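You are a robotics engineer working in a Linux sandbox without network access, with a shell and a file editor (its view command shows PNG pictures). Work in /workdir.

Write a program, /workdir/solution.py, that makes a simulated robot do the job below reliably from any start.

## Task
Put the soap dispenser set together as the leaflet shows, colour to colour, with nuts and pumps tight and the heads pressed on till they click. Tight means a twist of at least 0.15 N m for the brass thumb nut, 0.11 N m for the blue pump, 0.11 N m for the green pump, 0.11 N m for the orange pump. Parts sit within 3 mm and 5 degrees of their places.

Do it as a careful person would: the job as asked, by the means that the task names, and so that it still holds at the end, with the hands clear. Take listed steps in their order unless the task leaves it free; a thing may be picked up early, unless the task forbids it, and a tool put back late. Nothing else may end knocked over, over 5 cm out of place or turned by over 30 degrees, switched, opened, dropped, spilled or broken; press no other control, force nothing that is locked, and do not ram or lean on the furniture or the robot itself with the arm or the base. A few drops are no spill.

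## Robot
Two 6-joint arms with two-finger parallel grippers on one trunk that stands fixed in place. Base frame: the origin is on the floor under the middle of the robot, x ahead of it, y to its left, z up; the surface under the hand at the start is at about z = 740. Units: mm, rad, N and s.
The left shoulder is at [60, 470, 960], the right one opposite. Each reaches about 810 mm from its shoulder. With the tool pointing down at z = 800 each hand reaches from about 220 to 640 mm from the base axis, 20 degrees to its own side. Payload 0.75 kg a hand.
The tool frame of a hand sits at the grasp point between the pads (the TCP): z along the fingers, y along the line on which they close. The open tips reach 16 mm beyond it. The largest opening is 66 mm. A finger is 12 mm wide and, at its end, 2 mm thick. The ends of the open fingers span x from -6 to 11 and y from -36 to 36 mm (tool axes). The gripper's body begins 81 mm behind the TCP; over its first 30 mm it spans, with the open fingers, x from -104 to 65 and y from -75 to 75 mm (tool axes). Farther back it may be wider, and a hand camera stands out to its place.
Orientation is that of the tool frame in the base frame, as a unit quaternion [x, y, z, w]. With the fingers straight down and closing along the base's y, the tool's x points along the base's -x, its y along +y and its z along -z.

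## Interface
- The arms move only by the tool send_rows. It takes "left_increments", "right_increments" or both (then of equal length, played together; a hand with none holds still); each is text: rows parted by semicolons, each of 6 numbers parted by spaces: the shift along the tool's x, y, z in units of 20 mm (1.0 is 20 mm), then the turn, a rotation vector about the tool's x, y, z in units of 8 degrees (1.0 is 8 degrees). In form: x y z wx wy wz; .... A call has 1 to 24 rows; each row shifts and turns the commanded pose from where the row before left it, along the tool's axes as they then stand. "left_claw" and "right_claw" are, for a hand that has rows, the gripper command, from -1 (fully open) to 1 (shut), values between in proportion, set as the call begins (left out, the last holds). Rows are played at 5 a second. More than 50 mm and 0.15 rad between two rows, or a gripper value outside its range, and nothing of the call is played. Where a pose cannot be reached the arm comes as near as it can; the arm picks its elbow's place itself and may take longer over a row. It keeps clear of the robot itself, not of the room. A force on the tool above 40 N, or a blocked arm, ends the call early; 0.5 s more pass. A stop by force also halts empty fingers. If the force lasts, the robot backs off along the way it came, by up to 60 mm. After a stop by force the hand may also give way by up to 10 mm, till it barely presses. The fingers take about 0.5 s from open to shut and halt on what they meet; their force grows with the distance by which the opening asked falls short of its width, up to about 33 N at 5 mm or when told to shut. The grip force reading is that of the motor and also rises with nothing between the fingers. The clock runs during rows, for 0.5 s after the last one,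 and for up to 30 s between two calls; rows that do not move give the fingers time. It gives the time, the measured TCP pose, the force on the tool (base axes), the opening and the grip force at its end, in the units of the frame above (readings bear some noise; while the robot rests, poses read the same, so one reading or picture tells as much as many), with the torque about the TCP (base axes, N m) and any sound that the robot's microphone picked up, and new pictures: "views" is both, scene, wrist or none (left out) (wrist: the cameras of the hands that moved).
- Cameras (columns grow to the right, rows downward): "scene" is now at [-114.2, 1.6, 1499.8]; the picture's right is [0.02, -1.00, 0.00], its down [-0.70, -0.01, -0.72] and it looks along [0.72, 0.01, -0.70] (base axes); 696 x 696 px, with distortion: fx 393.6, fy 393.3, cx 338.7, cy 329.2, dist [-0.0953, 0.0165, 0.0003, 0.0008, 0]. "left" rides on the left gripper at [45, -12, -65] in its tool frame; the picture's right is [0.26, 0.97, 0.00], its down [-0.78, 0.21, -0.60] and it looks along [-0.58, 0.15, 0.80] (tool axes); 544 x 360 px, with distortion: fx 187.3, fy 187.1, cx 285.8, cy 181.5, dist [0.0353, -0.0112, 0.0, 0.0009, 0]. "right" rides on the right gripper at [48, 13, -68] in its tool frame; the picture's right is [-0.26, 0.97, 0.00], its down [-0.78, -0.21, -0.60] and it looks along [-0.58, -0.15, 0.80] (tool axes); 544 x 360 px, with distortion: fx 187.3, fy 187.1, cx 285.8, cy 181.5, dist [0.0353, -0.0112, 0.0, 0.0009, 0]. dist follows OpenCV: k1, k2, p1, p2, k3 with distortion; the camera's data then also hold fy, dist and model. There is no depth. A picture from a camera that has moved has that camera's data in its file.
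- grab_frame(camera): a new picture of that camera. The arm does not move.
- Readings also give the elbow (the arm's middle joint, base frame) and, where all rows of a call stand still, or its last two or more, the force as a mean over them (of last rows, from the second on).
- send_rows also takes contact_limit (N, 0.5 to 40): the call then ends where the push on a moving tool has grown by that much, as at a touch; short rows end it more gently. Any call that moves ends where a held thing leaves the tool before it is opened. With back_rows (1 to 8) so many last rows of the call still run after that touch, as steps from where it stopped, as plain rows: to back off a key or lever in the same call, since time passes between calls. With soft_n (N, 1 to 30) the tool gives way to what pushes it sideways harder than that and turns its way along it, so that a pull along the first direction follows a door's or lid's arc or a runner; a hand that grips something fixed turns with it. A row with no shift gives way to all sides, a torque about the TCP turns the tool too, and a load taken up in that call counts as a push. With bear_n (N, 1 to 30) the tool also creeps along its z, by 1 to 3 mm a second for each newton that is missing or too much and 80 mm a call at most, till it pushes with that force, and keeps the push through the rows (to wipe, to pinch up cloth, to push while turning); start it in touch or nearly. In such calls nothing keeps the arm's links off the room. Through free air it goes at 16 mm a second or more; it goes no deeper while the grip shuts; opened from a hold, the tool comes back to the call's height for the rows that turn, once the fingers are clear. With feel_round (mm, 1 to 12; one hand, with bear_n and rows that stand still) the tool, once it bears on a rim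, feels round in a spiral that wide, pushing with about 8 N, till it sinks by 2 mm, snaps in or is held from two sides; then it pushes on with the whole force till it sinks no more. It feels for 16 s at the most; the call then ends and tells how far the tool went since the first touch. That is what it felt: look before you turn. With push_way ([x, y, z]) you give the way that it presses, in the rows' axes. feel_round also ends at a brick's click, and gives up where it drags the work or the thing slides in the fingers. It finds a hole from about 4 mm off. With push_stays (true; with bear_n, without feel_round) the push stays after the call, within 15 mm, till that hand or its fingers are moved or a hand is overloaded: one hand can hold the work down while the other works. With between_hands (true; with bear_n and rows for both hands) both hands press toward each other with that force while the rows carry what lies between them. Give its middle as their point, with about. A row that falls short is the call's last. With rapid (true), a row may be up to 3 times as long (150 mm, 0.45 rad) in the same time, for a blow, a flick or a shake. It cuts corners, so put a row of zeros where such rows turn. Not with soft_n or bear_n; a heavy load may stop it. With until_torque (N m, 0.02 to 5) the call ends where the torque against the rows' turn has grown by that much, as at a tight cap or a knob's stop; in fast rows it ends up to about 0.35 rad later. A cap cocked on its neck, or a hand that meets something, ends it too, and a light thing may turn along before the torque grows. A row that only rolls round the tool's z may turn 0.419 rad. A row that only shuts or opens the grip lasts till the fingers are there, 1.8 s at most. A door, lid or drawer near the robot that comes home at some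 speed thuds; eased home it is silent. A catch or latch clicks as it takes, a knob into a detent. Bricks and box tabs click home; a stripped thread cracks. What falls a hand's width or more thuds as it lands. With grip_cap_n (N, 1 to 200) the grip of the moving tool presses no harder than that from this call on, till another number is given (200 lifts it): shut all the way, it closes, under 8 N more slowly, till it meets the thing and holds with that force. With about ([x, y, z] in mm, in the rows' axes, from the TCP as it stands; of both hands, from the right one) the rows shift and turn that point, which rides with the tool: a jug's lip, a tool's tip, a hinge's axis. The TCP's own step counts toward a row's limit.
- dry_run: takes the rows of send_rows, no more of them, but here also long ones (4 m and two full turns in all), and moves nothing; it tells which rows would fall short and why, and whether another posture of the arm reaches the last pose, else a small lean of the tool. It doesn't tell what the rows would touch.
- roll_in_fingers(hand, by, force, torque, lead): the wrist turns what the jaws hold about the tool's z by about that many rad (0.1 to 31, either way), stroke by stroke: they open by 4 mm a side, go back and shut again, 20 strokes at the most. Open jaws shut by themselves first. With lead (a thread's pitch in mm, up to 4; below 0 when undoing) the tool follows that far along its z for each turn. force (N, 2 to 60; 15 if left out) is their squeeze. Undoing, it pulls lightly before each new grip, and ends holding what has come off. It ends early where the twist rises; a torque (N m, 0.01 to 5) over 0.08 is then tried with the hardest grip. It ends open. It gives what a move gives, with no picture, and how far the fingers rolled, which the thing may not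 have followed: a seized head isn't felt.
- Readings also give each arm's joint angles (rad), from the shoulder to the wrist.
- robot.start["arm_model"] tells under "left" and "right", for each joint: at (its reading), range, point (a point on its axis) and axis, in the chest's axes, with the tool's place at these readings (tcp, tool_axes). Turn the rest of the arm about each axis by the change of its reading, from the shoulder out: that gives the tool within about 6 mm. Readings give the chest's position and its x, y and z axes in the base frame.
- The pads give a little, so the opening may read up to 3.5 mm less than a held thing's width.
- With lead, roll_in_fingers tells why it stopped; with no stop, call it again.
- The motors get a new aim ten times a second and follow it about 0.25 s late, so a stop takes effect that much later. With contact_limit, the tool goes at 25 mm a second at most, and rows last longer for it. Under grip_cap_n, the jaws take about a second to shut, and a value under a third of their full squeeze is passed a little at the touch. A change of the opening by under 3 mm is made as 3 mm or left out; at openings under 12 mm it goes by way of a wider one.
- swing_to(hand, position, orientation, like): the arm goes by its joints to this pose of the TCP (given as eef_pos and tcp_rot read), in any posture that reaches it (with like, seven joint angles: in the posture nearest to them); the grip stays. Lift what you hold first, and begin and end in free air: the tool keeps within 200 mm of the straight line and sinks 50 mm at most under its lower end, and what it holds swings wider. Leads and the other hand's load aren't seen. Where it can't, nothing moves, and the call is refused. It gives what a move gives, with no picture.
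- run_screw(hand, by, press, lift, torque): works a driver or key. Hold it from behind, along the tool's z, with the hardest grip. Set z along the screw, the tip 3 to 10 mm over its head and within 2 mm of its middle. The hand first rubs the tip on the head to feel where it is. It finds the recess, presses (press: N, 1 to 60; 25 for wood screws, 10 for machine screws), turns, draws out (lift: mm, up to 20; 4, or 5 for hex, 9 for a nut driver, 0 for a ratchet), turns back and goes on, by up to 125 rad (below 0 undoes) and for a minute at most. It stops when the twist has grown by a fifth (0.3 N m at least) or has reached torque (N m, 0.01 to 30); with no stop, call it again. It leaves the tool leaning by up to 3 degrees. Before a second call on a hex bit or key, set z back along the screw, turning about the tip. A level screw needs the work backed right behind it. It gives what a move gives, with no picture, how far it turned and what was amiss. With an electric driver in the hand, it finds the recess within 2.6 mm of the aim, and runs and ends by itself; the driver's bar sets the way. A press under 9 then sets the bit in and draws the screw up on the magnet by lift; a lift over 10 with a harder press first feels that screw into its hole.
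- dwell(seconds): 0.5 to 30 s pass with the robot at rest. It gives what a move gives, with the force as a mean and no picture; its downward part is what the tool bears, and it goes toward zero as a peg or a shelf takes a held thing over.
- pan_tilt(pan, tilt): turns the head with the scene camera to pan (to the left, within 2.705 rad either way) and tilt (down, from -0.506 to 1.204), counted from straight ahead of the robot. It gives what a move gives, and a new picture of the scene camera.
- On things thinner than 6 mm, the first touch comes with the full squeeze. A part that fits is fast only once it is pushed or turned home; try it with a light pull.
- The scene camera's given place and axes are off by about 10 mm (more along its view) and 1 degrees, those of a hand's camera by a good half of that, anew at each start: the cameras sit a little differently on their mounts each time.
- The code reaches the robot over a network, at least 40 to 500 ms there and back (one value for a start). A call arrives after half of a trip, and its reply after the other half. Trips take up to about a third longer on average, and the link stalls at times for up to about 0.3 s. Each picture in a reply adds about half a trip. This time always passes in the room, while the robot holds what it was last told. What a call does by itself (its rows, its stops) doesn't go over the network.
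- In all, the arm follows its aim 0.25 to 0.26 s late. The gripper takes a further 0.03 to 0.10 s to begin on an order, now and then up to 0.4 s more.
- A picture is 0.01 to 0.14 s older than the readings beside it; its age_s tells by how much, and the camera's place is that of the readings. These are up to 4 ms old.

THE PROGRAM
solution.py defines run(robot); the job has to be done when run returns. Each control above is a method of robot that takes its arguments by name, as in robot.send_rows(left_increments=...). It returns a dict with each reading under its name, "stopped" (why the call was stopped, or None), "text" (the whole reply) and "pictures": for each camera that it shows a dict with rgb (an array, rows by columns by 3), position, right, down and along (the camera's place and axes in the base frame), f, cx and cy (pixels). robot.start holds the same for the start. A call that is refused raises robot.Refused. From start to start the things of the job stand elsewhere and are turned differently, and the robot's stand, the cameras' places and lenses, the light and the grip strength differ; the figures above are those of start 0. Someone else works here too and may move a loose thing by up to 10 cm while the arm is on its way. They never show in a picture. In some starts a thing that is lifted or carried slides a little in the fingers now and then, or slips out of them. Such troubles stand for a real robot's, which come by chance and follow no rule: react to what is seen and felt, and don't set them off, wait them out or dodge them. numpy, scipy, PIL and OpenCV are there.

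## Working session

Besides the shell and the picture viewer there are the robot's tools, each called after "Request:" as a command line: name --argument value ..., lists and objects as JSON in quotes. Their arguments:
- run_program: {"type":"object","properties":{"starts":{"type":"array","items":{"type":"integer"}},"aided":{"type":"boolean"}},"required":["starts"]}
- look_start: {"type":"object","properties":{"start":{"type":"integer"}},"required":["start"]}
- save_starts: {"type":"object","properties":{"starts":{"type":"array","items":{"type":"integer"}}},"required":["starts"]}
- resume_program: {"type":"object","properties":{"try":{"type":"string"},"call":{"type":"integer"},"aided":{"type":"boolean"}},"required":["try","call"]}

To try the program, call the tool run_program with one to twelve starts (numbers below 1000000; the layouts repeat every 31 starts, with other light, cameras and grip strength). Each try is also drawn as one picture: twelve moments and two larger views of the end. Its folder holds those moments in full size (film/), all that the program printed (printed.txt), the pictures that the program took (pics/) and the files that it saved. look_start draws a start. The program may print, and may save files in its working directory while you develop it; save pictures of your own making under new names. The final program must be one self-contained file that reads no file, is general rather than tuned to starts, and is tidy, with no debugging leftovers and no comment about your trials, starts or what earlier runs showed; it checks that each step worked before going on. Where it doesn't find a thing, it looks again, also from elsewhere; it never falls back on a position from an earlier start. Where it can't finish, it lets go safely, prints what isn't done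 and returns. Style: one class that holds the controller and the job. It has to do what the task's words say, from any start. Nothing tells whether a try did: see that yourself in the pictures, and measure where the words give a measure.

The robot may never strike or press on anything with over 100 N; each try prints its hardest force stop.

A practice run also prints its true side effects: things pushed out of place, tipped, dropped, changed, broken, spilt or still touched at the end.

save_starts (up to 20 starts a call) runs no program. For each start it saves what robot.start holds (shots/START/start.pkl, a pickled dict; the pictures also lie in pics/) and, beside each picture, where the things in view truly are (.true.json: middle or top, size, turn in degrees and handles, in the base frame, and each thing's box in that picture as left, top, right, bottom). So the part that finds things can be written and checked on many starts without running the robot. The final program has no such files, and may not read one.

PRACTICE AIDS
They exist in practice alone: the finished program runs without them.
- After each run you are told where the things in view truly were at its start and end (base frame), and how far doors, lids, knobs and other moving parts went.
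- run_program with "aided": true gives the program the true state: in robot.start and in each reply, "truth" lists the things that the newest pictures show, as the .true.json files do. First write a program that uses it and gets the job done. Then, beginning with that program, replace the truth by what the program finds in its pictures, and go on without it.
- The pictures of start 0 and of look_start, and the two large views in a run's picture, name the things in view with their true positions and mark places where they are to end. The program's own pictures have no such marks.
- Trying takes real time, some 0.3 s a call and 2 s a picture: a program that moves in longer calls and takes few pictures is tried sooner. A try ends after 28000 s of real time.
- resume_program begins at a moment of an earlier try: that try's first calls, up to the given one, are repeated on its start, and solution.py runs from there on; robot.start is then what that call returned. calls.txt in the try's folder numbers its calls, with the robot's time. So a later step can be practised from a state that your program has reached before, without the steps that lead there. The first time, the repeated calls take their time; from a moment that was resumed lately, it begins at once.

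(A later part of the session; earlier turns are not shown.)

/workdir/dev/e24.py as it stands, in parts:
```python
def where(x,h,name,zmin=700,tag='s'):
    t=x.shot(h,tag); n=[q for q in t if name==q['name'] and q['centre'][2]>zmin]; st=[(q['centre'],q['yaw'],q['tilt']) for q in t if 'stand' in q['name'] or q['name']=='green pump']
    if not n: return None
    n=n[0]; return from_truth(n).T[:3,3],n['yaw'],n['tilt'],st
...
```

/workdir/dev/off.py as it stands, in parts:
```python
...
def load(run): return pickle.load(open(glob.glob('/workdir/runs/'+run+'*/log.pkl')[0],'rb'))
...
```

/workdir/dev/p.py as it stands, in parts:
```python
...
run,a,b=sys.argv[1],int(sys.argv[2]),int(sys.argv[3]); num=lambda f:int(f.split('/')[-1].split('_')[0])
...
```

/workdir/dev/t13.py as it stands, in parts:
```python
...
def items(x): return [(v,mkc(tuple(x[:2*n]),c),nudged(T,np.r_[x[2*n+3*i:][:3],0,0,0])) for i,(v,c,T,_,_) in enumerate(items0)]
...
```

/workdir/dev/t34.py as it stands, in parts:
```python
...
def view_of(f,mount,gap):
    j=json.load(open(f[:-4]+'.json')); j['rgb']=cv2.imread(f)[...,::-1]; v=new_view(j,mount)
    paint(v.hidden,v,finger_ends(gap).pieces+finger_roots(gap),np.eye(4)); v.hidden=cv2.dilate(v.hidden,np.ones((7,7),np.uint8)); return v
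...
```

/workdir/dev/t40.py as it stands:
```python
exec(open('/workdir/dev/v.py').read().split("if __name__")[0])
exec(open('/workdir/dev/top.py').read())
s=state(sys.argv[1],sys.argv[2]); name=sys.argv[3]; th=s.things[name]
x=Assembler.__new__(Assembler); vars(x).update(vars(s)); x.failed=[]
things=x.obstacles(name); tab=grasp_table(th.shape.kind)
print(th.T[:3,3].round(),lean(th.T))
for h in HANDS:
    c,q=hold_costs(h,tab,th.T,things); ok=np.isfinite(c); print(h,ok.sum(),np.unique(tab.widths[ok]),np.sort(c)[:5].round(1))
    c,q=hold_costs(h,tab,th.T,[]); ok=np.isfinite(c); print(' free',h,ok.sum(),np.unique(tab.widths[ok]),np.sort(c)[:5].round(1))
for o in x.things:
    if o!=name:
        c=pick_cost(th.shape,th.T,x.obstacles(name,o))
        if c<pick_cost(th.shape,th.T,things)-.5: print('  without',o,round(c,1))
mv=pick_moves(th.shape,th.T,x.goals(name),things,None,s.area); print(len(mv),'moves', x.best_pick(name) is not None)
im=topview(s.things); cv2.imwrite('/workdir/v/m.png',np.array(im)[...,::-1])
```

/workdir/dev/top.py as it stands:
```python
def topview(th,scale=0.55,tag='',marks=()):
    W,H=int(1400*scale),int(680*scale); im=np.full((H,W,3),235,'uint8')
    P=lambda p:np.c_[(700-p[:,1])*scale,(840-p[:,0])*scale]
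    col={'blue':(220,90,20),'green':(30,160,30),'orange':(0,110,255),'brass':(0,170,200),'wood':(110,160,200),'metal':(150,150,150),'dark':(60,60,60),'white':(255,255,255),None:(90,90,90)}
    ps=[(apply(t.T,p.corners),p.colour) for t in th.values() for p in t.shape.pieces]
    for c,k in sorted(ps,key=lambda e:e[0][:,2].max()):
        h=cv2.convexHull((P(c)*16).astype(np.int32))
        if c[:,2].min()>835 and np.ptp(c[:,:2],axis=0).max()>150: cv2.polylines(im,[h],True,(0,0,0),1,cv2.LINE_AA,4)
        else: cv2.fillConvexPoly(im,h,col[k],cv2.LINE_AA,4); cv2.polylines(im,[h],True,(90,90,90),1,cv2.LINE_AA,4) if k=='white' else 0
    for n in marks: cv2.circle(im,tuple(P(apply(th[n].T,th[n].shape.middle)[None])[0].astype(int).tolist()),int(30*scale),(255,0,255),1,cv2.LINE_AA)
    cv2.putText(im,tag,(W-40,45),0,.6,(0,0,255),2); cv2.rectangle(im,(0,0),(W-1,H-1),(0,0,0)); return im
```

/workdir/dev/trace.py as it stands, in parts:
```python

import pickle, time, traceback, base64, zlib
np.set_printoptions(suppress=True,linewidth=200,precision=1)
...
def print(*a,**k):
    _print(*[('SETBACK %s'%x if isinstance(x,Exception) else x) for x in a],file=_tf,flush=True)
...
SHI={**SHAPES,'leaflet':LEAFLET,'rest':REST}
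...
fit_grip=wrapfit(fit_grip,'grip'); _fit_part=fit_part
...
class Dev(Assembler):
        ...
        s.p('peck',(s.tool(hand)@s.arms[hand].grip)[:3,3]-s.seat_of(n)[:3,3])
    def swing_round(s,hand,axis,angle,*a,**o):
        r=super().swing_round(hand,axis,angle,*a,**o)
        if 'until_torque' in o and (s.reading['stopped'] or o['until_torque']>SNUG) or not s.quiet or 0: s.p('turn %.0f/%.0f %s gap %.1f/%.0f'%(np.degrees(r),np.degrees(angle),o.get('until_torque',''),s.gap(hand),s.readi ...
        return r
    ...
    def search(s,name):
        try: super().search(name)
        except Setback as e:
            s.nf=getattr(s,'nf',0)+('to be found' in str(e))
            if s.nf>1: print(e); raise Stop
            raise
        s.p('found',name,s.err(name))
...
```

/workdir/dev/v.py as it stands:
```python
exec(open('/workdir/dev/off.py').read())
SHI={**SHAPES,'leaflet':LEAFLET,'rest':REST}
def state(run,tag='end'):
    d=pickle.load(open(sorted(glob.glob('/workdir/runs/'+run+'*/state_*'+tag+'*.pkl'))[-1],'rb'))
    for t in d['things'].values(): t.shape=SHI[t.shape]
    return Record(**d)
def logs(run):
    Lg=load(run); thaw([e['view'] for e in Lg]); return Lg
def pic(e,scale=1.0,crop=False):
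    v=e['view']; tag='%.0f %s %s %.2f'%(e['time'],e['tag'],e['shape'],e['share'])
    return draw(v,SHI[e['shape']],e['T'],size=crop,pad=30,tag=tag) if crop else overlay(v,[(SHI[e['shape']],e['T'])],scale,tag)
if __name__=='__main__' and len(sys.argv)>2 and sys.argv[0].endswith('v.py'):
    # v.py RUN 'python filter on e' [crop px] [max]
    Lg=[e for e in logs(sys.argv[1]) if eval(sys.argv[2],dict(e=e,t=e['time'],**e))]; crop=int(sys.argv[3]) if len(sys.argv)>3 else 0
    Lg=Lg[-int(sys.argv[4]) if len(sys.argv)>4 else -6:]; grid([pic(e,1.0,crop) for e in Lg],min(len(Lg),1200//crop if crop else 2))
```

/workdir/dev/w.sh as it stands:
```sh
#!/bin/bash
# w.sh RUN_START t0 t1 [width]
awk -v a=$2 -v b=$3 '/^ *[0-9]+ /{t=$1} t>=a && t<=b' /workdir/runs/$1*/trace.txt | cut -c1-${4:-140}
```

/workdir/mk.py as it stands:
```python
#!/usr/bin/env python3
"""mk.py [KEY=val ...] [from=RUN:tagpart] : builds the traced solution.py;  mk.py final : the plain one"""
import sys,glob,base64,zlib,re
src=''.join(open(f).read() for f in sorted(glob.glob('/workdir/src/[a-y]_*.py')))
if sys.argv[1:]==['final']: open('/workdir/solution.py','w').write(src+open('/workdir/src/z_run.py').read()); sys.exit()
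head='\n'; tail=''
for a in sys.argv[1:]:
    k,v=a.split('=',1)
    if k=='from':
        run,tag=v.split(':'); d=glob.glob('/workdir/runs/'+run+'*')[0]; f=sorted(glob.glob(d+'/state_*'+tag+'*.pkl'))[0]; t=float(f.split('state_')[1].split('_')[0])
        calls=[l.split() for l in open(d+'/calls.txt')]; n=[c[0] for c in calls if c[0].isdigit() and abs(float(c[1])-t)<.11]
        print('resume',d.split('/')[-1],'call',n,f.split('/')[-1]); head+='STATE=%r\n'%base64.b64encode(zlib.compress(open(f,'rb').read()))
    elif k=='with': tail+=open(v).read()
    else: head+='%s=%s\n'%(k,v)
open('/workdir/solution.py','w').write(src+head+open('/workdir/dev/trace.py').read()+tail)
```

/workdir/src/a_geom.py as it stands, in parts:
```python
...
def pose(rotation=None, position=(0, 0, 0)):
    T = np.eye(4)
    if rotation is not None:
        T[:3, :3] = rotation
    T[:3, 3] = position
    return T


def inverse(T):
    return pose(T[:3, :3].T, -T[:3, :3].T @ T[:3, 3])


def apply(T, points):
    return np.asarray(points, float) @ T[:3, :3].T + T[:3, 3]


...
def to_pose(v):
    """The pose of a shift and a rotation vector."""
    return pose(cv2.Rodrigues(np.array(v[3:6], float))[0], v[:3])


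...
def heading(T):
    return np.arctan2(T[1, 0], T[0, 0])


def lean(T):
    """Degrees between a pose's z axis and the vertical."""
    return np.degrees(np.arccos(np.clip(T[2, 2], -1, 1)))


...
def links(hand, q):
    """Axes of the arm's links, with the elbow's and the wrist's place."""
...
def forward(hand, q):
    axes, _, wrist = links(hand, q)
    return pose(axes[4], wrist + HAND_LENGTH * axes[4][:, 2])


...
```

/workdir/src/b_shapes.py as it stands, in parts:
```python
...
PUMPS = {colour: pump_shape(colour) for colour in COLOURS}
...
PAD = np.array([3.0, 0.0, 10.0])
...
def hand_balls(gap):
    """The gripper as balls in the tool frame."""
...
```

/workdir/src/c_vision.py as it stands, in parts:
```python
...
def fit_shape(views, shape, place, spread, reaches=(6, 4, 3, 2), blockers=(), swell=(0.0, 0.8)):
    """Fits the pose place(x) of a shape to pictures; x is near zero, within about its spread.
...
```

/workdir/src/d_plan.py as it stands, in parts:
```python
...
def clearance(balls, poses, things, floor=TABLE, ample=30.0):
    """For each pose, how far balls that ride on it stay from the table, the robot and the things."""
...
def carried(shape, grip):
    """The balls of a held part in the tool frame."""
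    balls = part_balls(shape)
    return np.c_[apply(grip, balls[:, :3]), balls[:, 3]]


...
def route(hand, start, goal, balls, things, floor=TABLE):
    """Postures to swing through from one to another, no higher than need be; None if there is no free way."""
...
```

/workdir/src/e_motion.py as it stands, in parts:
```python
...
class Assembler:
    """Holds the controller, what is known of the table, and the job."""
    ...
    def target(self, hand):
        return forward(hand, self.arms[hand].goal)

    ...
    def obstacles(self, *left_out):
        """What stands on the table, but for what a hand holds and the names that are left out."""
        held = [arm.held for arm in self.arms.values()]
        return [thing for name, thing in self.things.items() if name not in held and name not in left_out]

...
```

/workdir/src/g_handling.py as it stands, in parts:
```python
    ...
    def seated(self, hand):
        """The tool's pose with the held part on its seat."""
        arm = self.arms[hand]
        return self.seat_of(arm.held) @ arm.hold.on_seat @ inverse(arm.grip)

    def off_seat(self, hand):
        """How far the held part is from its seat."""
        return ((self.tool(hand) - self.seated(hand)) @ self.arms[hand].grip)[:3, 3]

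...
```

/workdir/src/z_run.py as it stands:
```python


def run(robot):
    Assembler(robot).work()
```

```bash
cd /workdir && dev/w.sh 057_start90 1300 1381 | grep -v "refit stand" | cut -c1-150 | tail -32; echo; dev/w.sh 057_start92 1160 1400 | grep -v "refit stand\|refit blue bottle" | cut -c1-130 | head -50
```

```text
1310   grip 0.46/0.3 gap 28.7 d [ 0.   0.  -0.1] [ 0.  0. -0.] err [ 4.1  8.9 -1.8] l0/1
1310   refit blue bottle 0.20/-0.3 d [0. 0. 0.] err [5.1 7.3 0.3] l0/0
1329   grip 0.45/0.3 gap 28.7 d [ 0.  -0.1 -0.1] [-0. -0. -0.] err [ 3.3  9.5 -2.3] l1/1
1329   refit blue bottle 0.00/0.0 d [0. 0. 0.] err [5.1 7.3 0.3] l0/0
1349   grip 0.43/0.3 gap 28.7 d [-0.2 -0.1  0. ] [ 0.  1. -0.] err [ 4.7  9.8 -2. ] l1/2
1349   refit blue bottle 0.00/0.0 d [0. 0. 0.] err [5.1 7.3 0.3] l0/0
1364  grip 0.35/0.4 gap 28.7 d [-2.5 -0.2  0.3] [ 1.  9. -3.] err [11.4 11.4 -1.4] l4/9
1364  refit blue bottle 0.33/0.1 d [0. 0. 0.] err [4.1 7.3 0.3] l0/2
1371  peck [10.8 10.9 73.2]
1375  peck [13.3  8.4 69. ]
1380  peck [14.9  4.4 60. ]

1160  turn -46/-46 0.2 gap 23.0/33 [  0.5  -0.  122. ] yaw 254.0 tilt 0 stand [461.0, -49.0] -89.0 
1174  turn -27/-46 0.2 gap 23.0/33 [  0.5  -0.  122. ] yaw 228.0 tilt 0 stand [461.0, -49.0] -89.0 
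1182  turn -3/-46 0.2 gap 24.8/33 [  0.5  -0.  122. ] yaw 225.0 tilt 0 stand [461.0, -49.0] -89.0 
1185  LEAVE right right nut
1189   refit right nut 0.84/0.1 d [ 0.2  0.7 -2. ] err [ 1.4 -4.2 -3.1] l1/0
1189 DONE right nut [  0.5  -0.  122. ] yaw 225.0 tilt 0 stand [461.0, -49.0] -89.0 bottle  real 1263
1189 REACH_FOR blue pump right c7 w30 tilt25 e0.90
1197  refit blue pump 0.60/-0.5 d [ 0.  -0.2  2.9] err [-1.6 -6.7 -1.2] l89/88
1200  refit blue pump 0.63/-0.2 d [ 0.1  0.3 -0.9] err [-1.2 -6.1 -1.6] l90/88
1200  refit pump holder 0.76/-0.9 d [-0.9 -0.6 -1. ] err [-2.1 -6.1 -2. ] l0/0
1200  refit green pump 0.24/-0.8 d [0. 0. 0.] err [-0.7 -6.3 -1.7] l90/88
1200  refit blue head 0.00/0.0 d [0. 0. 0.] err [-2.1 -5.6 -0.8] l0/0
1204 grip 0.50/0.3 gap 29.2 d [0.4 0.  0.5] [-0.  0.  1.] err [-1.9 -5.6 -1.6] l90/88
1208 grip 0.37/-0.2 gap 29.2 d [-0.  -0.3  0. ] [ 0. -0. -1.] err [-1.8 -6.5 -1.5] l89/88
1208 SEAT blue pump right c4 w30 tilt60 e1.28
SETBACK the right arm stopped: stopped (right hand): the force on the tool passed its limit at 40 N (the readings are from after t
1212 RECOVER
1216 SEAT blue pump right c7 w30 tilt60 e1.28
1223  grip 0.10/0.3 gap 28.4 d [ 0. -0.  0.] [0. 0. 0.] err [-28.9 -13.6 -19.9] l0/62
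1223  PEEK right blue bottle
1227   grip 0.14/0.1 gap 28.4 d [ 0. -0.  0.] [0. 0. 0.] err [-29.2 -14.5 -20.5] l0/62
1230  LOWER_TUBE right
1232   grip 0.08/0.2 gap 28.4 d [ 0. -0.  0.] [0. 0. 0.] err [-28.7 -14.1 -20.1] l0/62
1241  grip 0.09/0.3 gap 28.4 d [ 0. -0.  0.] [0. 0. 0.] err [-29.2 -12.3 -19.8] l0/62
1247  peck [ 2.7  2.2 14.7]
1251  peck [ 1.4  3.1 14.7]
1255  peck [ 2.4  2.1 14.3]
1259  peck [ 3.7  4.3 15. ]
1261  grip 0.25/0.3 gap 28.4 d [ 0. -0.  0.] [0. 0. 0.] err [-28.9 -12.3 -19.4] l0/62
1267  peck [ 0.9  2.5 13.9]
1271  peck [ 3.2  3.  14.1]
1275  peck [ 3.4  4.6 14.3]
1279  peck [ 2.   1.7 13.7]
1281  grip 0.08/0.3 gap 28.4 d [ 0. -0.  0.] [0. 0. 0.] err [-29.2 -12.3 -20. ] l0/62
1286  peck [ 6.3  4.1 15. ]
1290  peck [ 2.9  4.4 14.3]
1295  peck [ 3.7  1.7 14.2]
1299  peck [ 6.3  5.7 14.9]
1301  grip 0.09/0.2 gap 28.4 d [ 0. -0.  0.] [0. 0. 0.] err [-29.1 -11.9 -20.1] l0/62
1306  peck [ 1.7  1.8 13.6]
1310  peck [ 8.5  3.5 15.3]
1315  peck [ 3.4  7.5 15.6]
SETBACK the blue pump doesn't go in
1318 RECOVER
1322  SEARCH stand
1350   found stand [ 2.4 -3.4 -0.6] l0/0
1350 LAY_DOWN right right c10 w30 tilt30 e0.88
1361  grip 0.09/0.5 gap 31.7 d [ 0. -0.  0.] [0. 0. 0.] err [-19.   68.3  -2.1] l89/90
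1370  SEARCH blue pump
1390   found blue pump [ 4.9 -1.4 -1.1] l88/88
```

```bash
cd /workdir && dev/w.sh 057_start90 1235 1311 | cut -c1-130 | tail -22; python dev/v.py 057_start90 "1270<t<1366 and tag=='grip'" 0 4
```

```text
1260  refit blue pump 0.88/-0.1 d [-0.  -0.2  0.5] err [7.4 5.5 3.3] l90/88
1260  refit peg board 0.82/-0.2 d [ 0.5  0.1 -1.1] err [5.7 5.  0.3] l0/0
1260  refit pump holder 0.65/-0.6 d [ 2.4  0.4 -0.8] err [7.9 7.9 1.9] l0/0
1260  refit green head 0.66/0.1 d [0.2 1.  0. ] err [6.1 6.2 2.7] l0/0
1260  refit orange head 0.91/-0.0 d [ 1.5 -0.5 -0.4] err [6.6 6.8 3.8] l0/0
1266 grip 0.67/0.1 gap 29.0 d [ 0.7 -0.4 -0.4] [0. 1. 0.] err [7.  5.8 3.9] l91/88
1272 grip 0.45/-0.1 gap 29.0 d [ 0.2 -0.  -0.6] [ 0. -0. -0.] err [6.7 6.5 4.3] l90/88
1272 SEAT blue pump right c3 w30 tilt55 e1.08
1283  grip 0.31/0.4 gap 28.7 d [-0.8 -0.1  1.4] [  2. -10.   3.] err [ 4.8  9.3 -1.3] l10/10
1283  refit stand 0.00/0.0 d [0. 0. 0.] err [ 6.3  7.1 -0.1] l0/0
1283  refit blue bottle 0.00/0.0 d [0. 0. 0.] err [5.1 7.3 0.3] l0/0
1283  PEEK right blue bottle
1288   grip 0.39/0.6 gap 28.7 d [-0.1 -0.1  0.2] [-0.  0.  0.] err [ 4.3  9.2 -2.8] l10/10
1291  refit stand 0.08/-0.2 d [0. 0. 0.] err [ 6.3  7.1 -0.1] l0/0
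1291  refit blue bottle 0.20/-0.3 d [0. 0. 0.] err [5.1 7.3 0.3] l0/0
1291  LOWER_TUBE right
1294   grip 0.44/0.3 gap 28.7 d [ 0.3  0.1 -0.3] [ 0.  0. -0.] err [ 4.1  9.7 -1.6] l0/1
1294   refit stand 0.08/-0.2 d [0. 0. 0.] err [ 6.3  7.1 -0.1] l0/0
1294   refit blue bottle 0.20/-0.3 d [0. 0. 0.] err [5.1 7.3 0.3] l0/0
1310   grip 0.46/0.3 gap 28.7 d [ 0.   0.  -0.1] [ 0.  0. -0.] err [ 4.1  8.9 -1.8] l0/1
1310   refit stand 0.08/-0.2 d [0. 0. 0.] err [ 6.3  7.1 -0.1] l0/0
1310   refit blue bottle 0.20/-0.3 d [0. 0. 0.] err [5.1 7.3 0.3] l0/0
```

View /workdir/v/m.png

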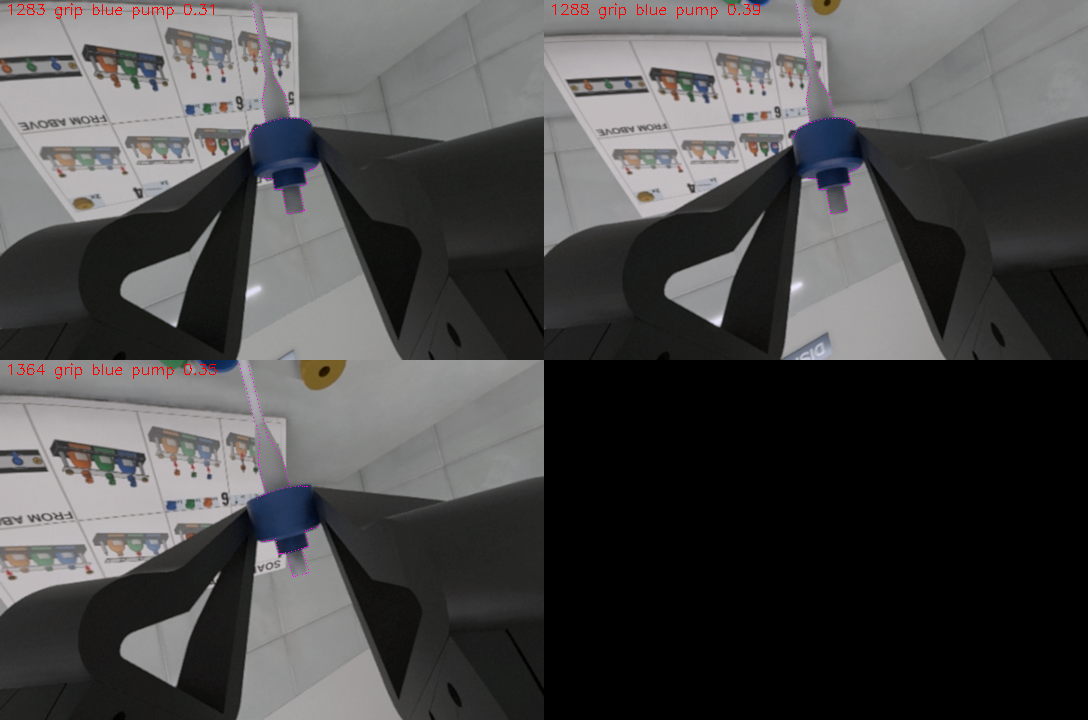

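```bash
cd /workdir && cat > dev/t42.py <<'E'
exec(open('/workdir/dev/v.py').read().split("if __name__")[0])
s=state(sys.argv[1],sys.argv[2]); h=sys.argv[3]; a=s.arms[h]; T=forward(h,a.goal)
print('q',a.goal,'tcp',T[:3,3],'z',T[:3,2],'x',T[:3,0],'held',a.held, 'elbow/wrist',links(h,a.goal)[1:])
for n,t in s.things.items():
    if n==a.held: continue
    r=clearance(hand_balls(30),T[None],[t],floor=0,ample=60)[0]; r2=clearance(carried(s.things[a.held].shape,a.grip),T[None],[t],floor=0,ample=60)[0] if a.held else 60
    if min(r,r2)<40: print(n,t.T[:3,3].round(),'hand %.0f part %.0f'%(r,r2))
for m in s.failed: print('move',m.q, m.rise[-1] if hasattr(m,'rise') else '')
if a.hold: print('from',a.hold.move.lift.q)
E
python dev/t42.py 057_start92 01212 right || ls runs/057_start92 | grep recover; grep -n " 12\(0[4-9]\|1[0-6]\)\.[0-9] s" runs/057_start92/calls.txt
```

```text
q [-0.19  0.96  0.8   0.31  1.87  0.59] tcp [ 545.79 -506.7   858.53] z [-0.39  0.37 -0.84] x [-0.6   0.58  0.54] held blue pump elbow/wrist (array([ 335.16, -524.29, 1082.23]), array([ 624.32, -581.34, 1026.28]))
pump holder [ 516. -401.  738.] hand 10 part 0
move [ 1.12  0.8   1.28 -1.31  0.79  1.8 ] [ 1.12  0.63  1.16 -1.06  0.9   1.43]
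from [-0.17  0.97  0.9   0.25  1.63  0.56]
576:576 1207.0 s send_rows
577:577 1207.8 s send_rows
578:578 1211.2 s send_rows
579:579 1212.5 s swing_to
580:580 1213.7 s send_rows
581:581 1214.6 s swing_to
582:582 1216.5 s send_rows
```

```bash
cd /workdir && cat >> dev/t42.py <<'E'
x=Assembler.__new__(Assembler); vars(x).update(vars(s))
balls=np.vstack([hand_balls(29),carried(s.things[a.held].shape,a.grip)]); th=x.obstacles()
m=a.hold.move; print('grasp',forward(h,m.q)[:3,3],'stops',[t[:3,3].round() for t in m.lift.stops], 'pump axis',m.T[:3,2],m.T[:3,3], 'holder',np.degrees(heading(s.things['pump holder'].T)))
way=route(h,m.lift.q,s.failed[0].rise[-1],balls,th); print(np.array(way))
st=[m.lift.q]+way
for p,q in zip(st,st[1:]):
    P=np.array([forward(h,k) for k in np.linspace(p,q,12)]); print(clearance(balls,P,th).round(), P[-1][:3,3])
E
python dev/t42.py 057_start92 01212 right | tail -6; ls runs/057_start92/pics | wc -l; python - <<'E'
import glob,os
fs=sorted(glob.glob('/workdir/runs/057_start92/pics/*.png')); print(fs[:2])
E
cat dev/p.py
```

```text
q [-0.19  0.96  0.8   0.31  1.87  0.59] tcp [ 545.79 -506.7   858.53] z [-0.39  0.37 -0.84] x [-0.6   0.58  0.54] held blue pump elbow/wrist (array([ 335.16, -524.29, 1082.23]), array([ 624.32, -581.34, 1026.28]))
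pump holder [ 516. -401.  738.] hand 10 part 0
move [ 1.12  0.8   1.28 -1.31  0.79  1.8 ] [ 1.12  0.63  1.16 -1.06  0.9   1.43]
from [-0.17  0.97  0.9   0.25  1.63  0.56]
grasp [ 559.8  -506.9   759.12] stops [array([ 560., -507.,  809.])] pump axis [ 0.72 -0.69  0.08] [ 548.33 -495.83  750.6 ] holder -11.843459903236795
None
632
['/workdir/runs/057_start92/pics/000_left.png', '/workdir/runs/057_start92/pics/000_right.png']
import cv2,numpy as np,glob,sys
run,a,b=sys.argv[1],int(sys.argv[2]),int(sys.argv[3]); num=lambda f:int(f.split('/')[-1].split('_')[0])
fs=[f for f in sorted(glob.glob('/workdir/runs/%s*/pics/*.png'%run),key=num) if a<=num(f)<=b and 'scene' not in f][:6]
ims=[cv2.putText(cv2.imread(f),f.split('/')[-1],(5,20),0,.6,(0,255,255),2) for f in fs]; ims+=[0*ims[0]]*(len(ims)%2)
cv2.imwrite('/workdir/v/m.png',np.vstack([np.hstack(ims[i:i+2]) for i in range(0,len(ims),2)]))Traceback (most recent call last):
  File "/workdir/dev/t42.py", line 14, in <module>
    st=[m.lift.q]+way
       ~~~~~~~~~~^~~~
TypeError: can only concatenate list (not "NoneType") to list
```

```bash
cd /workdir && dev/w.sh 057_start91 1440 1470 | cut -c1-130 | head -14;  grep -n "LAY_DOWN\|REACH_FOR orange head\|REACH_FOR green pump" runs/057_start91/trace.txt | head -4 | cut -c1-100; python dev/t40.py 057_start91 01465 "green pump" || ls runs/057_start91 | grep recover
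```

```text
1444    found orange head [ 1.1 -0.4 -0.1] l29/29
1444 REACH_FOR green pump left c13 w30 tilt42 e0.78
1456  refit green pump 0.89/-0.0 d [-0.1 -1.8 -2.1] err [ 1.8 -2.9 -3.4] l88/88
1460  refit green pump 0.92/-0.2 d [-0.3  1.9  2.4] err [ 1.5 -1.1 -1.4] l87/88
SETBACK there is no room to take the green pump that way
1460 RECOVER
1466 MAKE_WAY green pump
SETBACK the green pump can't be got at
1466 RECOVER
1469 MAKE_WAY green pump
SETBACK the green pump can't be got at
1469 RECOVER
179:1373  REACH_FOR orange head right c13 w26 tilt50 e1.14
186:1403  LAY_DOWN right right c7 w26 tilt52 e1.06
190:1444 REACH_FOR green pump left c13 w30 tilt42 e0.78
state_00442.1_recover.pkl
state_01460.1_recover.pkl
state_01466.3_recover.pkl
state_01469.1_recover.pkl
state_01471.9_recover.pkl
state_01474.7_recover.pkl
state_01477.5_recover.pkl
state_01480.3_recover.pklTraceback (most recent call last):
  File "/workdir/dev/t40.py", line 3, in <module>
    s=state(sys.argv[1],sys.argv[2]); name=sys.argv[3]; th=s.things[name]
  File "<string>", line 4, in state
IndexError: list index out of range
```

```bash
cd /workdir && sed -n 172,190p runs/057_start91/trace.txt | cut -c1-120; python dev/t40.py 057_start91 01466 "green pump"; python dev/t40.py 057_start91 keep_in_reach_green_pump "green pump"
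```

```text
1355  turn -4/-46 0.15 gap 29.6/13 [-1.  1. 86.] yaw 139.0 tilt 1 stand [470.0, -1.0] -90.0 84.0
1365  turn -2/-46 0.15 gap 29.3/13 [-1.  1. 88.] yaw 139.0 tilt 1 stand [470.0, -1.0] -90.0 85.0
1369  LEAVE left blue pump
1373   refit stand 0.64/0.1 d [ 0.9 -1.1 -1.1] err [ 2.9 -0.9  0.7] l0/0
1373   refit blue pump 0.88/-0.2 d [-0.2  2.1 -1.9] err [ 1.7 -0.4 -1.4] l0/0
1373 DONE blue pump [ 0.  1. 86.] yaw 139.0 tilt 0 stand [470.0, -1.0] -90.0 bottle 85.0 real 1392
1373 MAKE_WAY green pump
1373  REACH_FOR orange head right c13 w26 tilt50 e1.14
1391   refit orange head 0.87/-0.2 d [ 0.5 -0.3  0.3] err [ 1.3 -2.2  0.7] l0/0
1394   refit orange head 0.93/-0.2 d [ 0.1 -0.5  0.3] err [ 1.3 -2.6  0.9] l0/0
1394   refit stand 0.41/1.0 d [-2.1  0.9 -0.5] err [ 0.6 -0.1  0.2] l0/0
1394   refit green pump 0.92/-0.0 d [ 0.8  0.3 -0.4] err [ 1.8 -1.2 -0.5] l90/88
1399  grip 0.64/-0.4 gap 24.3 d [-1.3  0.6 -0.2] [ 0.  2. -0.] err [ 3.  -7.7  1.1] l2/0
1403  grip 0.75/-0.3 gap 24.3 d [-0.2  0.1  0.3] [ 0.  0. -0.] err [ 3.  -6.8  1.4] l2/1
1403  LAY_DOWN right right c7 w26 tilt52 e1.06
1416   grip 0.74/-0.3 gap 24.3 d [ 0.  -0.  -0.1] [-0.  0.  0.] err [-0.8  5.6  0. ] l0/2
1425   SEARCH orange head
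1444    found orange head [ 1.1 -0.4 -0.1] l29/29
1444 REACH_FOR green pump left c13 w30 tilt42 e0.78
[572.  61. 754.] 87.30267250826182
left 0 [] [inf inf inf inf inf]
 free left 58 [ 4  8 30] [1.4 1.5 1.5 1.6 1.6]
right 0 [] [inf inf inf inf inf]
 free right 13 [4] [2.6 2.9 3.2 3.3 4. ]
  without stand 7.6
  without neck bar 3.1
0 moves False
[571.  61. 754.] 88.31533836676857
left 35 [ 4  8 30] [2.1 2.8 3.1 3.2 3.2]
 free left 61 [ 4  8 30] [1.6 1.7 1.7 1.7 1.7]
right 8 [4] [3.3 3.9 4.3 4.8 4.9]
 free right 26 [4] [2.1 2.3 2.4 2.6 2.8]
  without stand 2.3
  without leaflet 3.7
6 moves True
```

```bash
cd /workdir && awk '$2>1290 && $2<1366 {printf "%.1f ", $2-p} {p=$2}' runs/057_start90/calls.txt; echo; python - <<'E'
import re,glob,collections,numpy as np
D=collections.defaultdict(list); N=[]
for f in glob.glob('/workdir/runs/05[457]*/trace.txt'):
    L=open(f).read().split('\n')
    for i,l in enumerate(L):
        m=re.search(r'LEAVE \w+ (\w+ (\w+))',l)
        if m:
            for k in L[i+1:i+4]:
                n=re.search(r'refit %s (\S+)/.* l(\d+)/(\S+)'%m[1],k)
                if n: D[m[2]].append(float(n[1])); break
        if 'LOWER_TUBE' in l:
            seat=[x for x in L[:i] if 'SEAT' in x][-1]; j=i+1
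            while j<len(L) and 'peck' not in L[j] and 'SETBACK' not in L[j]: j+=1
            try: N.append((int(L[j].split()[0])-int(l.split()[0]),f[14:25],' '.join(seat.split()[4:])))
            except Exception: N.append((999,f[14:25],seat))
for k,v in D.items(): print(k,len(v),np.sort(v)[:14].round(2),np.median(v))
N.sort(); print([n[0] for n in N]); print(N[-8:])
E
```

```text
3.4 2.1 1.0 2.7 1.4 1.3 1.1 1.5 1.2 1.6 1.7 1.2 1.0 1.0 3.2 1.4 1.9 1.8 1.4 1.4 1.3 1.7 1.4 1.2 1.5 1.0 3.3 1.4 1.8 1.8 2.3 1.4 1.2 1.8 1.4 1.2 1.2 1.1 3.1 1.6 1.3 1.8 1.9 1.8 2.6 1.0 
bottle 69 [0.7  0.71 0.73 0.74 0.75 0.75 0.76 0.76 0.78 0.78 0.79 0.79 0.79 0.79] 0.83
bar 23 [0.64 0.65 0.73 0.75 0.75 0.76 0.78 0.79 0.8  0.82 0.84 0.85 0.86 0.86] 0.85
nut 91 [0.48 0.75 0.76 0.77 0.77 0.78 0.78 0.78 0.79 0.79 0.79 0.79 0.8  0.8 ] 0.82
pump 108 [0.04 0.51 0.58 0.65 0.67 0.68 0.68 0.69 0.7  0.7  0.71 0.71 0.72 0.73] 0.83
head 105 [0.52 0.56 0.57 0.58 0.59 0.59 0.59 0.6  0.61 0.61 0.62 0.62 0.62 0.63] 0.71
[13, 14, 14, 14, 14, 14, 14, 14, 15, 15, 15, 15, 15, 15, 15, 15, 16, 16, 16, 16, 16, 16, 16, 16, 16, 17, 17, 17, 17, 18, 18, 18, 18, 18, 19, 80]
[(17, '057_start92', 'right c7 w30 tilt60 e1.28'), (18, '055_start78', 'right c5 w30 tilt83 e1.65'), (18, '055_start81', 'right c4 w30 tilt53 e0.80'), (18, '055_start83', 'left c2 w30 tilt49 e1.28'), (18, '055_start84', 'left c2 w30 tilt48 e1.53'), (18, '057_start91', 'right c2 w30 tilt48 e1.14'), (19, '055_start83', 'left c1 w30 tilt42 e1.53'), (80, '057_start90', 'right c3 w30 tilt55 e1.08')]
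```

```bash
cd /workdir && python - <<'E'
s=open('dev/trace.py').read()
s=s.replace("    def swing_round(s,hand,axis,angle,*a,**o):","""    def off_seat(s,hand):
        r=super().off_seat(hand)
        if sys._getframe(1).f_code.co_name=='lower_tube': s.p('tube',r,'aim',((s.target(hand)-s.seated(hand))@s.arms[hand].grip)[:3,3],'F',np.array(s.reading[hand+'_wrist_force']))
        return r
    def swing_round(s,hand,axis,angle,*a,**o):""").replace("import pickle, time,","import sys, pickle, time,")
open('dev/trace.py','w').write(s)
E
cat > dev/x5.py <<'E'

_enter=Dev.enter
def _e(s,hand): raise Stop
Dev.enter=_e
E
./mk.py TRIES=6 from=057_start90:fit_blue_pump with=dev/x5.py
```

```text
resume 057_start90 call ['557'] state_01249.2_fit_blue_pump.pkl
```

Request:
resume_program --try "057_start90" --call 557 --aided true

```text
start 90: the program ran to its end; ended at 1307 s after 33 calls; force stops 0; side effects: ds blue pump is still touched; ds blue pump does not stay where it was left; picture: runs/059_start90/film.png
truly, at the start (base frame, mm): neck bar middle [363.0, 26.0, 759.0], turned -97.0 degrees; blue dispenser bottle middle [539.0, 343.0, 800.0], turned 14.0 degrees; green dispenser bottle middle [362.0, 246.0, 800.0], turned -50.0 degrees; orange dispenser bottle middle [565.0, 251.0, 800.0], turned -140.0 degrees; brass thumb nut middle [602.0, 418.0, 748.0], turned -145.0 degrees; brass thumb nut middle [621.0, 357.0, 748.0], turned -22.0 degrees; blue pump middle [521.0, -393.0, 754.0], turned -9.0 degrees; blue pump head middle [236.0, -197.0, 751.0], turned -167.0 degrees; green pump middle [552.0, 47.0, 754.0], turned -125.0 degrees; green pump head middle [429.0, -427.0, 751.0], turned -156.0 degrees; orange pump middle [314.0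, -317.0, 755.0], turned 13.0 degrees; orange pump head middle [437.0, -350.0, 751.0], turned -93.0 degrees; bar rest middle [363.0, 26.0, 748.0], turned -97.0 degrees; dispenser stand middle [468.0, 0.0, 803.0], turned -90.0 degrees; peg board middle [386.0, -325.0, 752.0], turned -80.0 degrees; pump holder middle [525.0, -312.0, 794.0], turned -80.0 degrees
truly, at the end (base frame, mm): neck bar middle [470.0, 1.0, 850.0], turned -89.0 degrees; blue dispenser bottle middle [468.0, 87.0, 810.0], turned -89.0 degrees; green dispenser bottle middle [469.0, 2.0, 810.0], turned -92.0 degrees; orange dispenser bottle middle [470.0, -83.0, 810.0], turned -86.0 degrees; brass thumb nut middle [466.0, 145.0, 862.0], turned 124.0 degrees; blue pump middle [483.0, 93.0, 913.0], turned -148.0 degrees; blue pump head middle [236.0, -197.0, 751.0], turned -167.0 degrees; green pump middle [552.0, 47.0, 754.0], turned -125.0 degrees; orange pump middle [314.0, -317.0, 755.0], turned 13.0 degrees; orange pump head middle [437.0, -350.0, 751.0], turned -93.0 degrees; dispenser stand middle [468.0, 2.0, 803.0], turned -89.0 degrees; bar rest middle [364.0, 27.0, 748.0], turned -97.0 degrees; leaflet middle [763.0, 47.0, 873.0], turned -85.0 degrees; pump holder middle [592.0, -228.0, 794.0], turned -49.0 degrees
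6 done; real 54
```

```bash
cd /workdir && cut -c1-140 runs/059_start90/trace.txt | tail -22; python dev/v.py 059_start90 "tag=='grip'" 0 2
```

```text
1260  refit peg board 0.81/-0.1 d [ 0.4  0.1 -1.3] err [5.6 5.  0.1] l0/0
1260  refit pump holder 0.65/-0.6 d [ 2.4  0.2 -0.9] err [7.9 7.7 1.9] l0/0
1260  refit green head 0.68/0.0 d [-0.1  0.8  0. ] err [5.9 6.2 2.7] l0/0
1260  refit orange head 0.89/-0.1 d [ 1.5 -0.7 -0.4] err [6.6 6.7 3.8] l0/0
1267 grip 0.68/0.0 gap 29.0 d [-0.4 -0.3 -0.7] [0. 1. 0.] err [6.7 5.9 4.2] l90/88
1272 grip 0.46/-0.1 gap 29.0 d [ 0.  -0.  -0.1] [ 0.  0. -0.] err [6.4 6.9 5. ] l90/88
1272 SEAT blue pump right c3 w30 tilt55 e1.08
1284  grip 0.14/0.2 gap 28.7 d [-0.  0.  0.] [0. 0. 0.] err [-3.   4.4 -2.3] l0/10
1284  refit stand 0.00/0.0 d [0. 0. 0.] err [ 6.3  7.1 -0.1] l0/0
1284  refit blue bottle 0.00/0.0 d [0. 0. 0.] err [5.1 7.3 0.3] l0/0
1284  PEEK right blue bottle
1288   grip 0.29/0.1 gap 28.7 d [-0.  0.  0.] [0. 0. 0.] err [-3.   4.3 -3. ] l0/10
1292  refit stand 0.08/-0.2 d [0. 0. 0.] err [ 6.3  7.1 -0.1] l0/0
1292  refit blue bottle 0.17/-0.4 d [0. 0. 0.] err [5.1 7.3 0.3] l0/0
1292  LOWER_TUBE right
1294   grip 0.16/0.4 gap 28.7 d [-0.  0.  0.] [0. 0. 0.] err [-2.2  4.7 -1.9] l0/10
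1294   refit stand 0.08/-0.2 d [0. 0. 0.] err [ 6.3  7.1 -0.1] l0/0
1294   refit blue bottle 0.17/-0.4 d [0. 0. 0.] err [5.1 7.3 0.3] l0/0
1299   tube [  1.   -1.3 102.4] aim [ -0.   0. 101.] F [1.2 2.2 4.2]
1301   tube [ 1.9  1.3 88.1] aim [-0.  0. 78.] F [2.2 5.6 9.6]
1305   tube [  6.4   4.9 102.9] aim [  6.8   4.1 101. ] F [0.8 2.2 3.8]
1307   tube [ 8.2  3.5 80.5] aim [ 6.8  4.1 78. ] F [2.6 2.8 3.6]
```

```bash
cd /workdir && cat dev/t34.py; cat dev/t36.py; python - <<'E'
import re,glob,collections,numpy as np
D=collections.defaultdict(list)
for f in glob.glob('/workdir/runs/05[57]*/trace.txt'):
    k=None
    for l in open(f):
        m=re.search(r'REACH_FOR \w+ (\w+)',l)
        if m: k=m[1]
        m=re.search(r' grip (\S+)/',l)
        if m: D[k].append(float(m[1]))
for k,v in D.items(): print(k,len(v),np.percentile(v,[1,3,5,10,25,50]).round(2))
E
```

```text
# dataset of pictures of a pump held by its collar: take, lift, top, peek, hover
exec(open('/workdir/dev/v.py').read().split("if __name__")[0])
def view_of(f,mount,gap):
    j=json.load(open(f[:-4]+'.json')); j['rgb']=cv2.imread(f)[...,::-1]; v=new_view(j,mount)
    paint(v.hidden,v,finger_ends(gap).pieces+finger_roots(gap),np.eye(4)); v.hidden=cv2.dilate(v.hidden,np.ones((7,7),np.uint8)); return v
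if __name__=='__main__' and 't34' in sys.argv[0]:
  num=lambda f:int(f.split('/')[-1].split('_')[0]); out=[]
  for d in sorted(glob.glob('/workdir/runs/05[24]_*')):
    s=state(d.split('/')[-1]); cur=None; groups=[]
    for f in sorted(glob.glob(d+'/pics/*t.png'),key=num):
        hand=f.split('_')[-1][:-4]; M=s.arms[hand].mount; im=cv2.imread(f)[...,::-1].astype('float32')
        v=Record(T=M,K=np.array([[187.3,0,285.8],[0,187.1,181.5],[0,0,1]]),lens=np.array([.035,-.011,0,.0009]))
        p=project(v,np.array([PAD,(3,17.5,4),(3,-17.5,4),(3,20,-10),(3,-20,-10)])).astype(int)
        c=im[p[0,1]-6:p[0,1]+6,p[0,0]-6:p[0,0]+6].mean((0,1)); dark=max(im[y,x].max() for x,y in p[1:])<60
        col=None if not dark or c.max()-c.min()<25 else ['orange','green','blue'][c.argmax()]
        if col and cur and cur[0]==(hand,col) and num(f)-num(cur[1][-1])<9: cur[1].append(f)
        elif col: cur=[(hand,col),[f]]; groups.append(cur)
    for (hand,col),fs in groups:
        if len(fs)<5: continue
        v=view_of(fs[0],s.arms[hand].mount,29)
        fits=[fit_shape([v],PUMPS[col],lambda x:pose(None,PAD)@to_pose(x)@inverse(pose(None,PAD))@inverse(grasp((0,0,9),0,t,r)),4*np.array([1,1,1,.02,.03,.02]),(12,8,5,3,2)) for t in (35,48,60,72,86) for r in (0,180)]
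        b=max(fits,key=lambda f:f.share)
        if b.share>.6: out.append((d,hand,col,fs[:5],b.T,s.arms[hand].mount)); print(d[-11:],hand,col,num(fs[0]),'%.2f'%b.share,np.degrees(np.arctan2(-b.T[0,2],-b.T[2,2])).round(),flush=True)
  pickle.dump(out,open('/workdir/dev/pumps.pkl','wb'))
exec(open('/workdir/dev/t34.py').read().split("if __name__=='__main__' and 't34'")[0])
D=pickle.load(open('/workdir/dev/pumps.pkl','rb')); I=np.eye(4); tip=np.array([0,0,-98.]); P=pose(None,PAD); iP=inverse(P)
def ff(v,sh,g,sw,guess,sp,reaches): return fit_shape([v],sh,lambda x:P@to_pose(x+guess)@iP@g,np.array(sp),reaches,(),sw)
T1=(1,1,1,.01,.01,.01); L=4*np.array([1,1,1,.02,.03,.02]); z=np.zeros(6)
out=[]
for d,hand,col,fs,G,M in D[int(sys.argv[1])::2]:
    V=[view_of(f,M,29) for f in fs]; sh=PUMPS[col]
    f0=ff(V[0],sh,G,(0,.8),z,(1,1,1,.02,.03,.02),(8,5,3,2)); G=f0.T; sw=(f0.swell,.4)
    e=lambda T:np.linalg.norm(apply(inverse(G),apply(T,tip))[:2])
    for k in (2,4):
        v=V[k]; n=ff(v,sh,G,sw,z,T1,(8,5,3,2))
        alts=[ff(v,sh,G,sw,g,L,(12,8,5,3,2)) for g in [z]+[t*np.eye(6)[4] for t in np.arange(-.3,.31,.075)]]
        b=max(alts,key=lambda f:f.share); row=[n.share,e(n.T),b.share,e(b.T)]
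        for p in ((0,0,0,0,.1,0),(0,0,0,0,-.2,0),(0,0,0,0,.35,0),(3,0,-2,0,0,0),(-4,0,4,0,0,0)):
            f=ff(v,sh,P@to_pose(np.array(p))@iP@G,sw,z,T1,(8,5,3,2)); row+=[f.share,e(f.T)]
        out.append(row)
pickle.dump(out,open('/tmp/o%s.pkl'%sys.argv[1],'wb'))
bottle 296 [0.49 0.54 0.57 0.61 0.68 0.73]
bar 81 [0.31 0.34 0.37 0.39 0.53 0.77]
nut 136 [0.35 0.49 0.53 0.6  0.72 0.78]
pump 286 [0.09 0.18 0.27 0.37 0.43 0.59]
holder 4 [0. 0. 0. 0. 0. 0.]
head 351 [0.4  0.48 0.5  0.57 0.64 0.74]
```

```bash
cd /workdir && cat > dev/t43.py <<'E'
exec(open('/workdir/dev/t34.py').read().split("if __name__=='__main__' and 't34'")[0])
import copy
D=pickle.load(open('/workdir/dev/pumps.pkl','rb')); I=np.eye(4); tip=np.array([0,0,-98.]); P=pose(None,PAD); iP=inverse(P)
def variant(sh,c):
    s=copy.copy(sh); s.pieces=[copy.copy(p) for p in sh.pieces]
    for p in s.pieces:
        if p.colour=='white': p.colour=c
    return s
c=sys.argv[1]; out=[]
for d,hand,col,fs,G,M in D[::2]:
    V=[view_of(f,M,29) for f in fs]; sh=variant(PUMPS[col],c)
    f0=fit_grip(V[0],sh,I,G,None,()); G=f0.T; sw=(f0.swell,.4)
    e=lambda T:np.linalg.norm(apply(inverse(G),apply(T,tip))[:2])
    for k in (2,4):
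        row=[]
        for p in ((0,)*6,(0,0,0,0,.17,0),(0,0,0,0,-.17,0)):
            f=fit_grip(V[k],sh,I,P@to_pose(np.array(p))@iP@G,sw,()); row+=[f.share,e(f.T)]
        out.append(row)
o=np.array(out); print(c,len(o)); print(np.percentile(o,[3,10,25,50,75,90,97],axis=0).round(2))
for run in ('059_start90','057_start90','057_start92'):
    for e in logs(run):
        if e['tag']=='grip' and 'pump' in e['shape'] and 1280<e['time']<1296+(run[-1]=='2')*-10 or (run[-1]=='2' and e['tag']=='grip' and 1220<e['time']<1235):
            f=fit_grip(e['view'],variant(SHI[e['shape']],c),*e['args'][:2],(0.1,.4),()); print(run,e['time'],'%.2f -> %.2f'%(e['share'],f.share),'lean %.0f'%lean(f.T))
E
python dev/t43.py white > /tmp/a.txt & python dev/t43.py metal > /tmp/b.txt; wait; cat /tmp/a.txt /tmp/b.txt
```

```text
white 48
[[ 0.25  0.49  0.19  1.94  0.23  1.15]
 [ 0.29  0.6   0.23  2.22  0.28  1.71]
 [ 0.4   0.9   0.29  2.81  0.32  4.73]
 [ 0.44  1.44  0.44 16.95  0.39 17.43]
 [ 0.56  2.02  0.53 18.26  0.56 18.3 ]
 [ 0.63  3.26  0.62 19.35  0.65 18.85]
 [ 0.66 21.47  0.65 25.29  0.66 23.25]]
059_start90 1283.9 0.14 -> 0.14 lean 0
059_start90 1288.5 0.29 -> 0.29 lean 2
059_start90 1294.4 0.16 -> 0.18 lean 1
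057_start90 1283.2 0.31 -> 0.30 lean 10
057_start90 1287.8 0.39 -> 0.38 lean 10
057_start92 1222.7 0.10 -> 0.10 lean 1
057_start92 1226.9 0.14 -> 0.13 lean 1
057_start92 1232.4 0.08 -> 0.09 lean 1
057_start92 1280.9 0.08 -> 0.05 lean 1
metal 48
[[ 0.37  0.36  0.31  0.82  0.31  0.77]
 [ 0.44  0.59  0.44  1.32  0.44  1.43]
 [ 0.65  0.86  0.59  2.44  0.57  2.79]
 [ 0.69  1.22  0.71  3.96  0.7  11.18]
 [ 0.72  1.61  0.75 16.98  0.73 17.23]
 [ 0.78  2.18  0.8  18.24  0.76 17.93]
 [ 0.83  8.24  0.83 23.31  0.81 22.55]]
059_start90 1283.9 0.14 -> 0.74 lean 9
059_start90 1288.5 0.29 -> 0.72 lean 9
059_start90 1294.4 0.16 -> 0.74 lean 9
057_start90 1283.2 0.31 -> 0.75 lean 9
057_start90 1287.8 0.39 -> 0.74 lean 9
057_start92 1222.7 0.10 -> 0.11 lean 1
057_start92 1226.9 0.14 -> 0.15 lean 1
057_start92 1232.4 0.08 -> 0.32 lean 37
057_start92 1280.9 0.08 -> 0.22 lean 39
```

```bash
cd /workdir && cat > dev/t44.py <<'E'
exec(open('/workdir/dev/t43.py').read().split("c=sys.argv[1]")[0])
def ff(v,sh,g,sw,guess,sp,reaches): return fit_shape([v],sh,lambda x:P@to_pose(x+guess)@iP@g,np.array(sp),reaches,(),sw)
T1=(1,1,1,.01,.01,.01); L=(4,4,4,.1,.1,.1); L2=(1.5,1,1.5,.02,.06,.02); z=np.zeros(6); out=[]
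for d,hand,col,fs,G,M in D[int(sys.argv[1])::2]:
    V=[view_of(f,M,29) for f in fs]; sh=variant(PUMPS[col],'metal')
    f0=fit_grip(V[0],sh,I,G,None,()); G=f0.T; sw=(f0.swell,.4); tilt=np.degrees(np.arctan2(-G[0,2],-G[2,2]))
    e=lambda T:np.linalg.norm(apply(inverse(G),apply(T,tip))[:2])
    for k in (2,4):
        v=V[k]; row=[tilt]
        for p in (0,.17,-.17):
            g=P@to_pose(p*np.eye(6)[4])@iP@G
            n=ff(v,sh,g,sw,z,T1,(8,5,3,2)); b=max((ff(v,sh,g,sw,t*np.eye(6)[4],L2,(8,5,3,2)) for t in np.arange(-.3,.31,.075)),key=lambda f:f.share)
            row+=[n.share,e(n.T),b.share,e(b.T)]
        out.append(row)
pickle.dump(out,open('/tmp/o%s.pkl'%sys.argv[1],'wb'))
E
python dev/t44.py 0 & python dev/t44.py 1; wait; python - <<'E'
import pickle,numpy as np
np.set_printoptions(suppress=True,linewidth=200,precision=2)
o=np.array(pickle.load(open('/tmp/o0.pkl','rb'))+pickle.load(open('/tmp/o1.pkl','rb')))
for name,m in (('neg',o[:,0]<0),('pos',o[:,0]>0)):
    a=o[m]; print(name,len(a),np.percentile(a[:,0],[0,50,100])); pc=[5,25,50,75,90,97]
    print(' gain true',np.percentile(a[:,3]-a[:,1],pc),'alt err',np.percentile(a[:,4],pc),'steady err',np.percentile(a[:,2],pc))
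    for k in (5,9): print(' gain wrong',np.percentile(a[:,k+2]-a[:,k],pc),'alt err',np.percentile(a[:,k+3],pc),'steady err',np.percentile(a[:,k+1],pc))
    for mg in (0,.03,.06,.1,.15):
        E=[np.where(a[:,k+2]>a[:,k]+mg,a[:,k+3],a[:,k+1]) for k in (1,5,9)]; print('  margin',mg,[(e>7).mean().round(2) for e in E])
E
```

```text
neg 10 [-78.29 -77.79 -71.43]
 gain true [0.   0.01 0.01 0.05 0.15 0.33] alt err [ 0.32  0.82  1.69  2.75 25.51 26.28] steady err [0.24 0.51 0.96 1.37 1.73 2.46]
 gain wrong [0.12 0.14 0.18 0.19 0.22 0.26] alt err [ 0.29  1.06  1.51 19.96 28.42 39.54] steady err [16.41 16.47 17.23 17.6  17.65 17.88]
 gain wrong [0.09 0.14 0.25 0.28 0.3  0.31] alt err [ 0.27  0.97  1.4   3.52  5.04 13.27] steady err [16.25 16.99 17.53 17.87 18.   18.27]
  margin 0 [np.float64(0.2), np.float64(0.3), np.float64(0.1)]
  margin 0.03 [np.float64(0.2), np.float64(0.3), np.float64(0.1)]
  margin 0.06 [np.float64(0.2), np.float64(0.3), np.float64(0.1)]
  margin 0.1 [np.float64(0.2), np.float64(0.3), np.float64(0.2)]
  margin 0.15 [np.float64(0.1), np.float64(0.5), np.float64(0.4)]
pos 84 [42.56 48.96 89.  ]
 gain true [-0.    0.01  0.02  0.04  0.07  0.17] alt err [ 0.9   2.01  3.46  5.57  9.87 14.37] steady err [0.5  0.86 1.19 1.48 1.84 2.75]
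 gain wrong [0.09 0.17 0.21 0.25 0.34 0.44] alt err [ 0.6   1.95  3.21  6.06  8.78 15.17] steady err [16.13 16.71 17.24 17.87 18.23 18.54]
 gain wrong [0.03 0.12 0.18 0.23 0.27 0.34] alt err [ 0.86  2.03  3.36  5.73  9.7  13.04] steady err [15.93 17.01 17.58 18.02 18.71 19.15]
  margin 0 [np.float64(0.18), np.float64(0.15), np.float64(0.2)]
  margin 0.03 [np.float64(0.15), np.float64(0.15), np.float64(0.2)]
  margin 0.06 [np.float64(0.12), np.float64(0.17), np.float64(0.2)]
  margin 0.1 [np.float64(0.1), np.float64(0.2), np.float64(0.25)]
  margin 0.15 [np.float64(0.05), np.float64(0.31), np.float64(0.4)]
```

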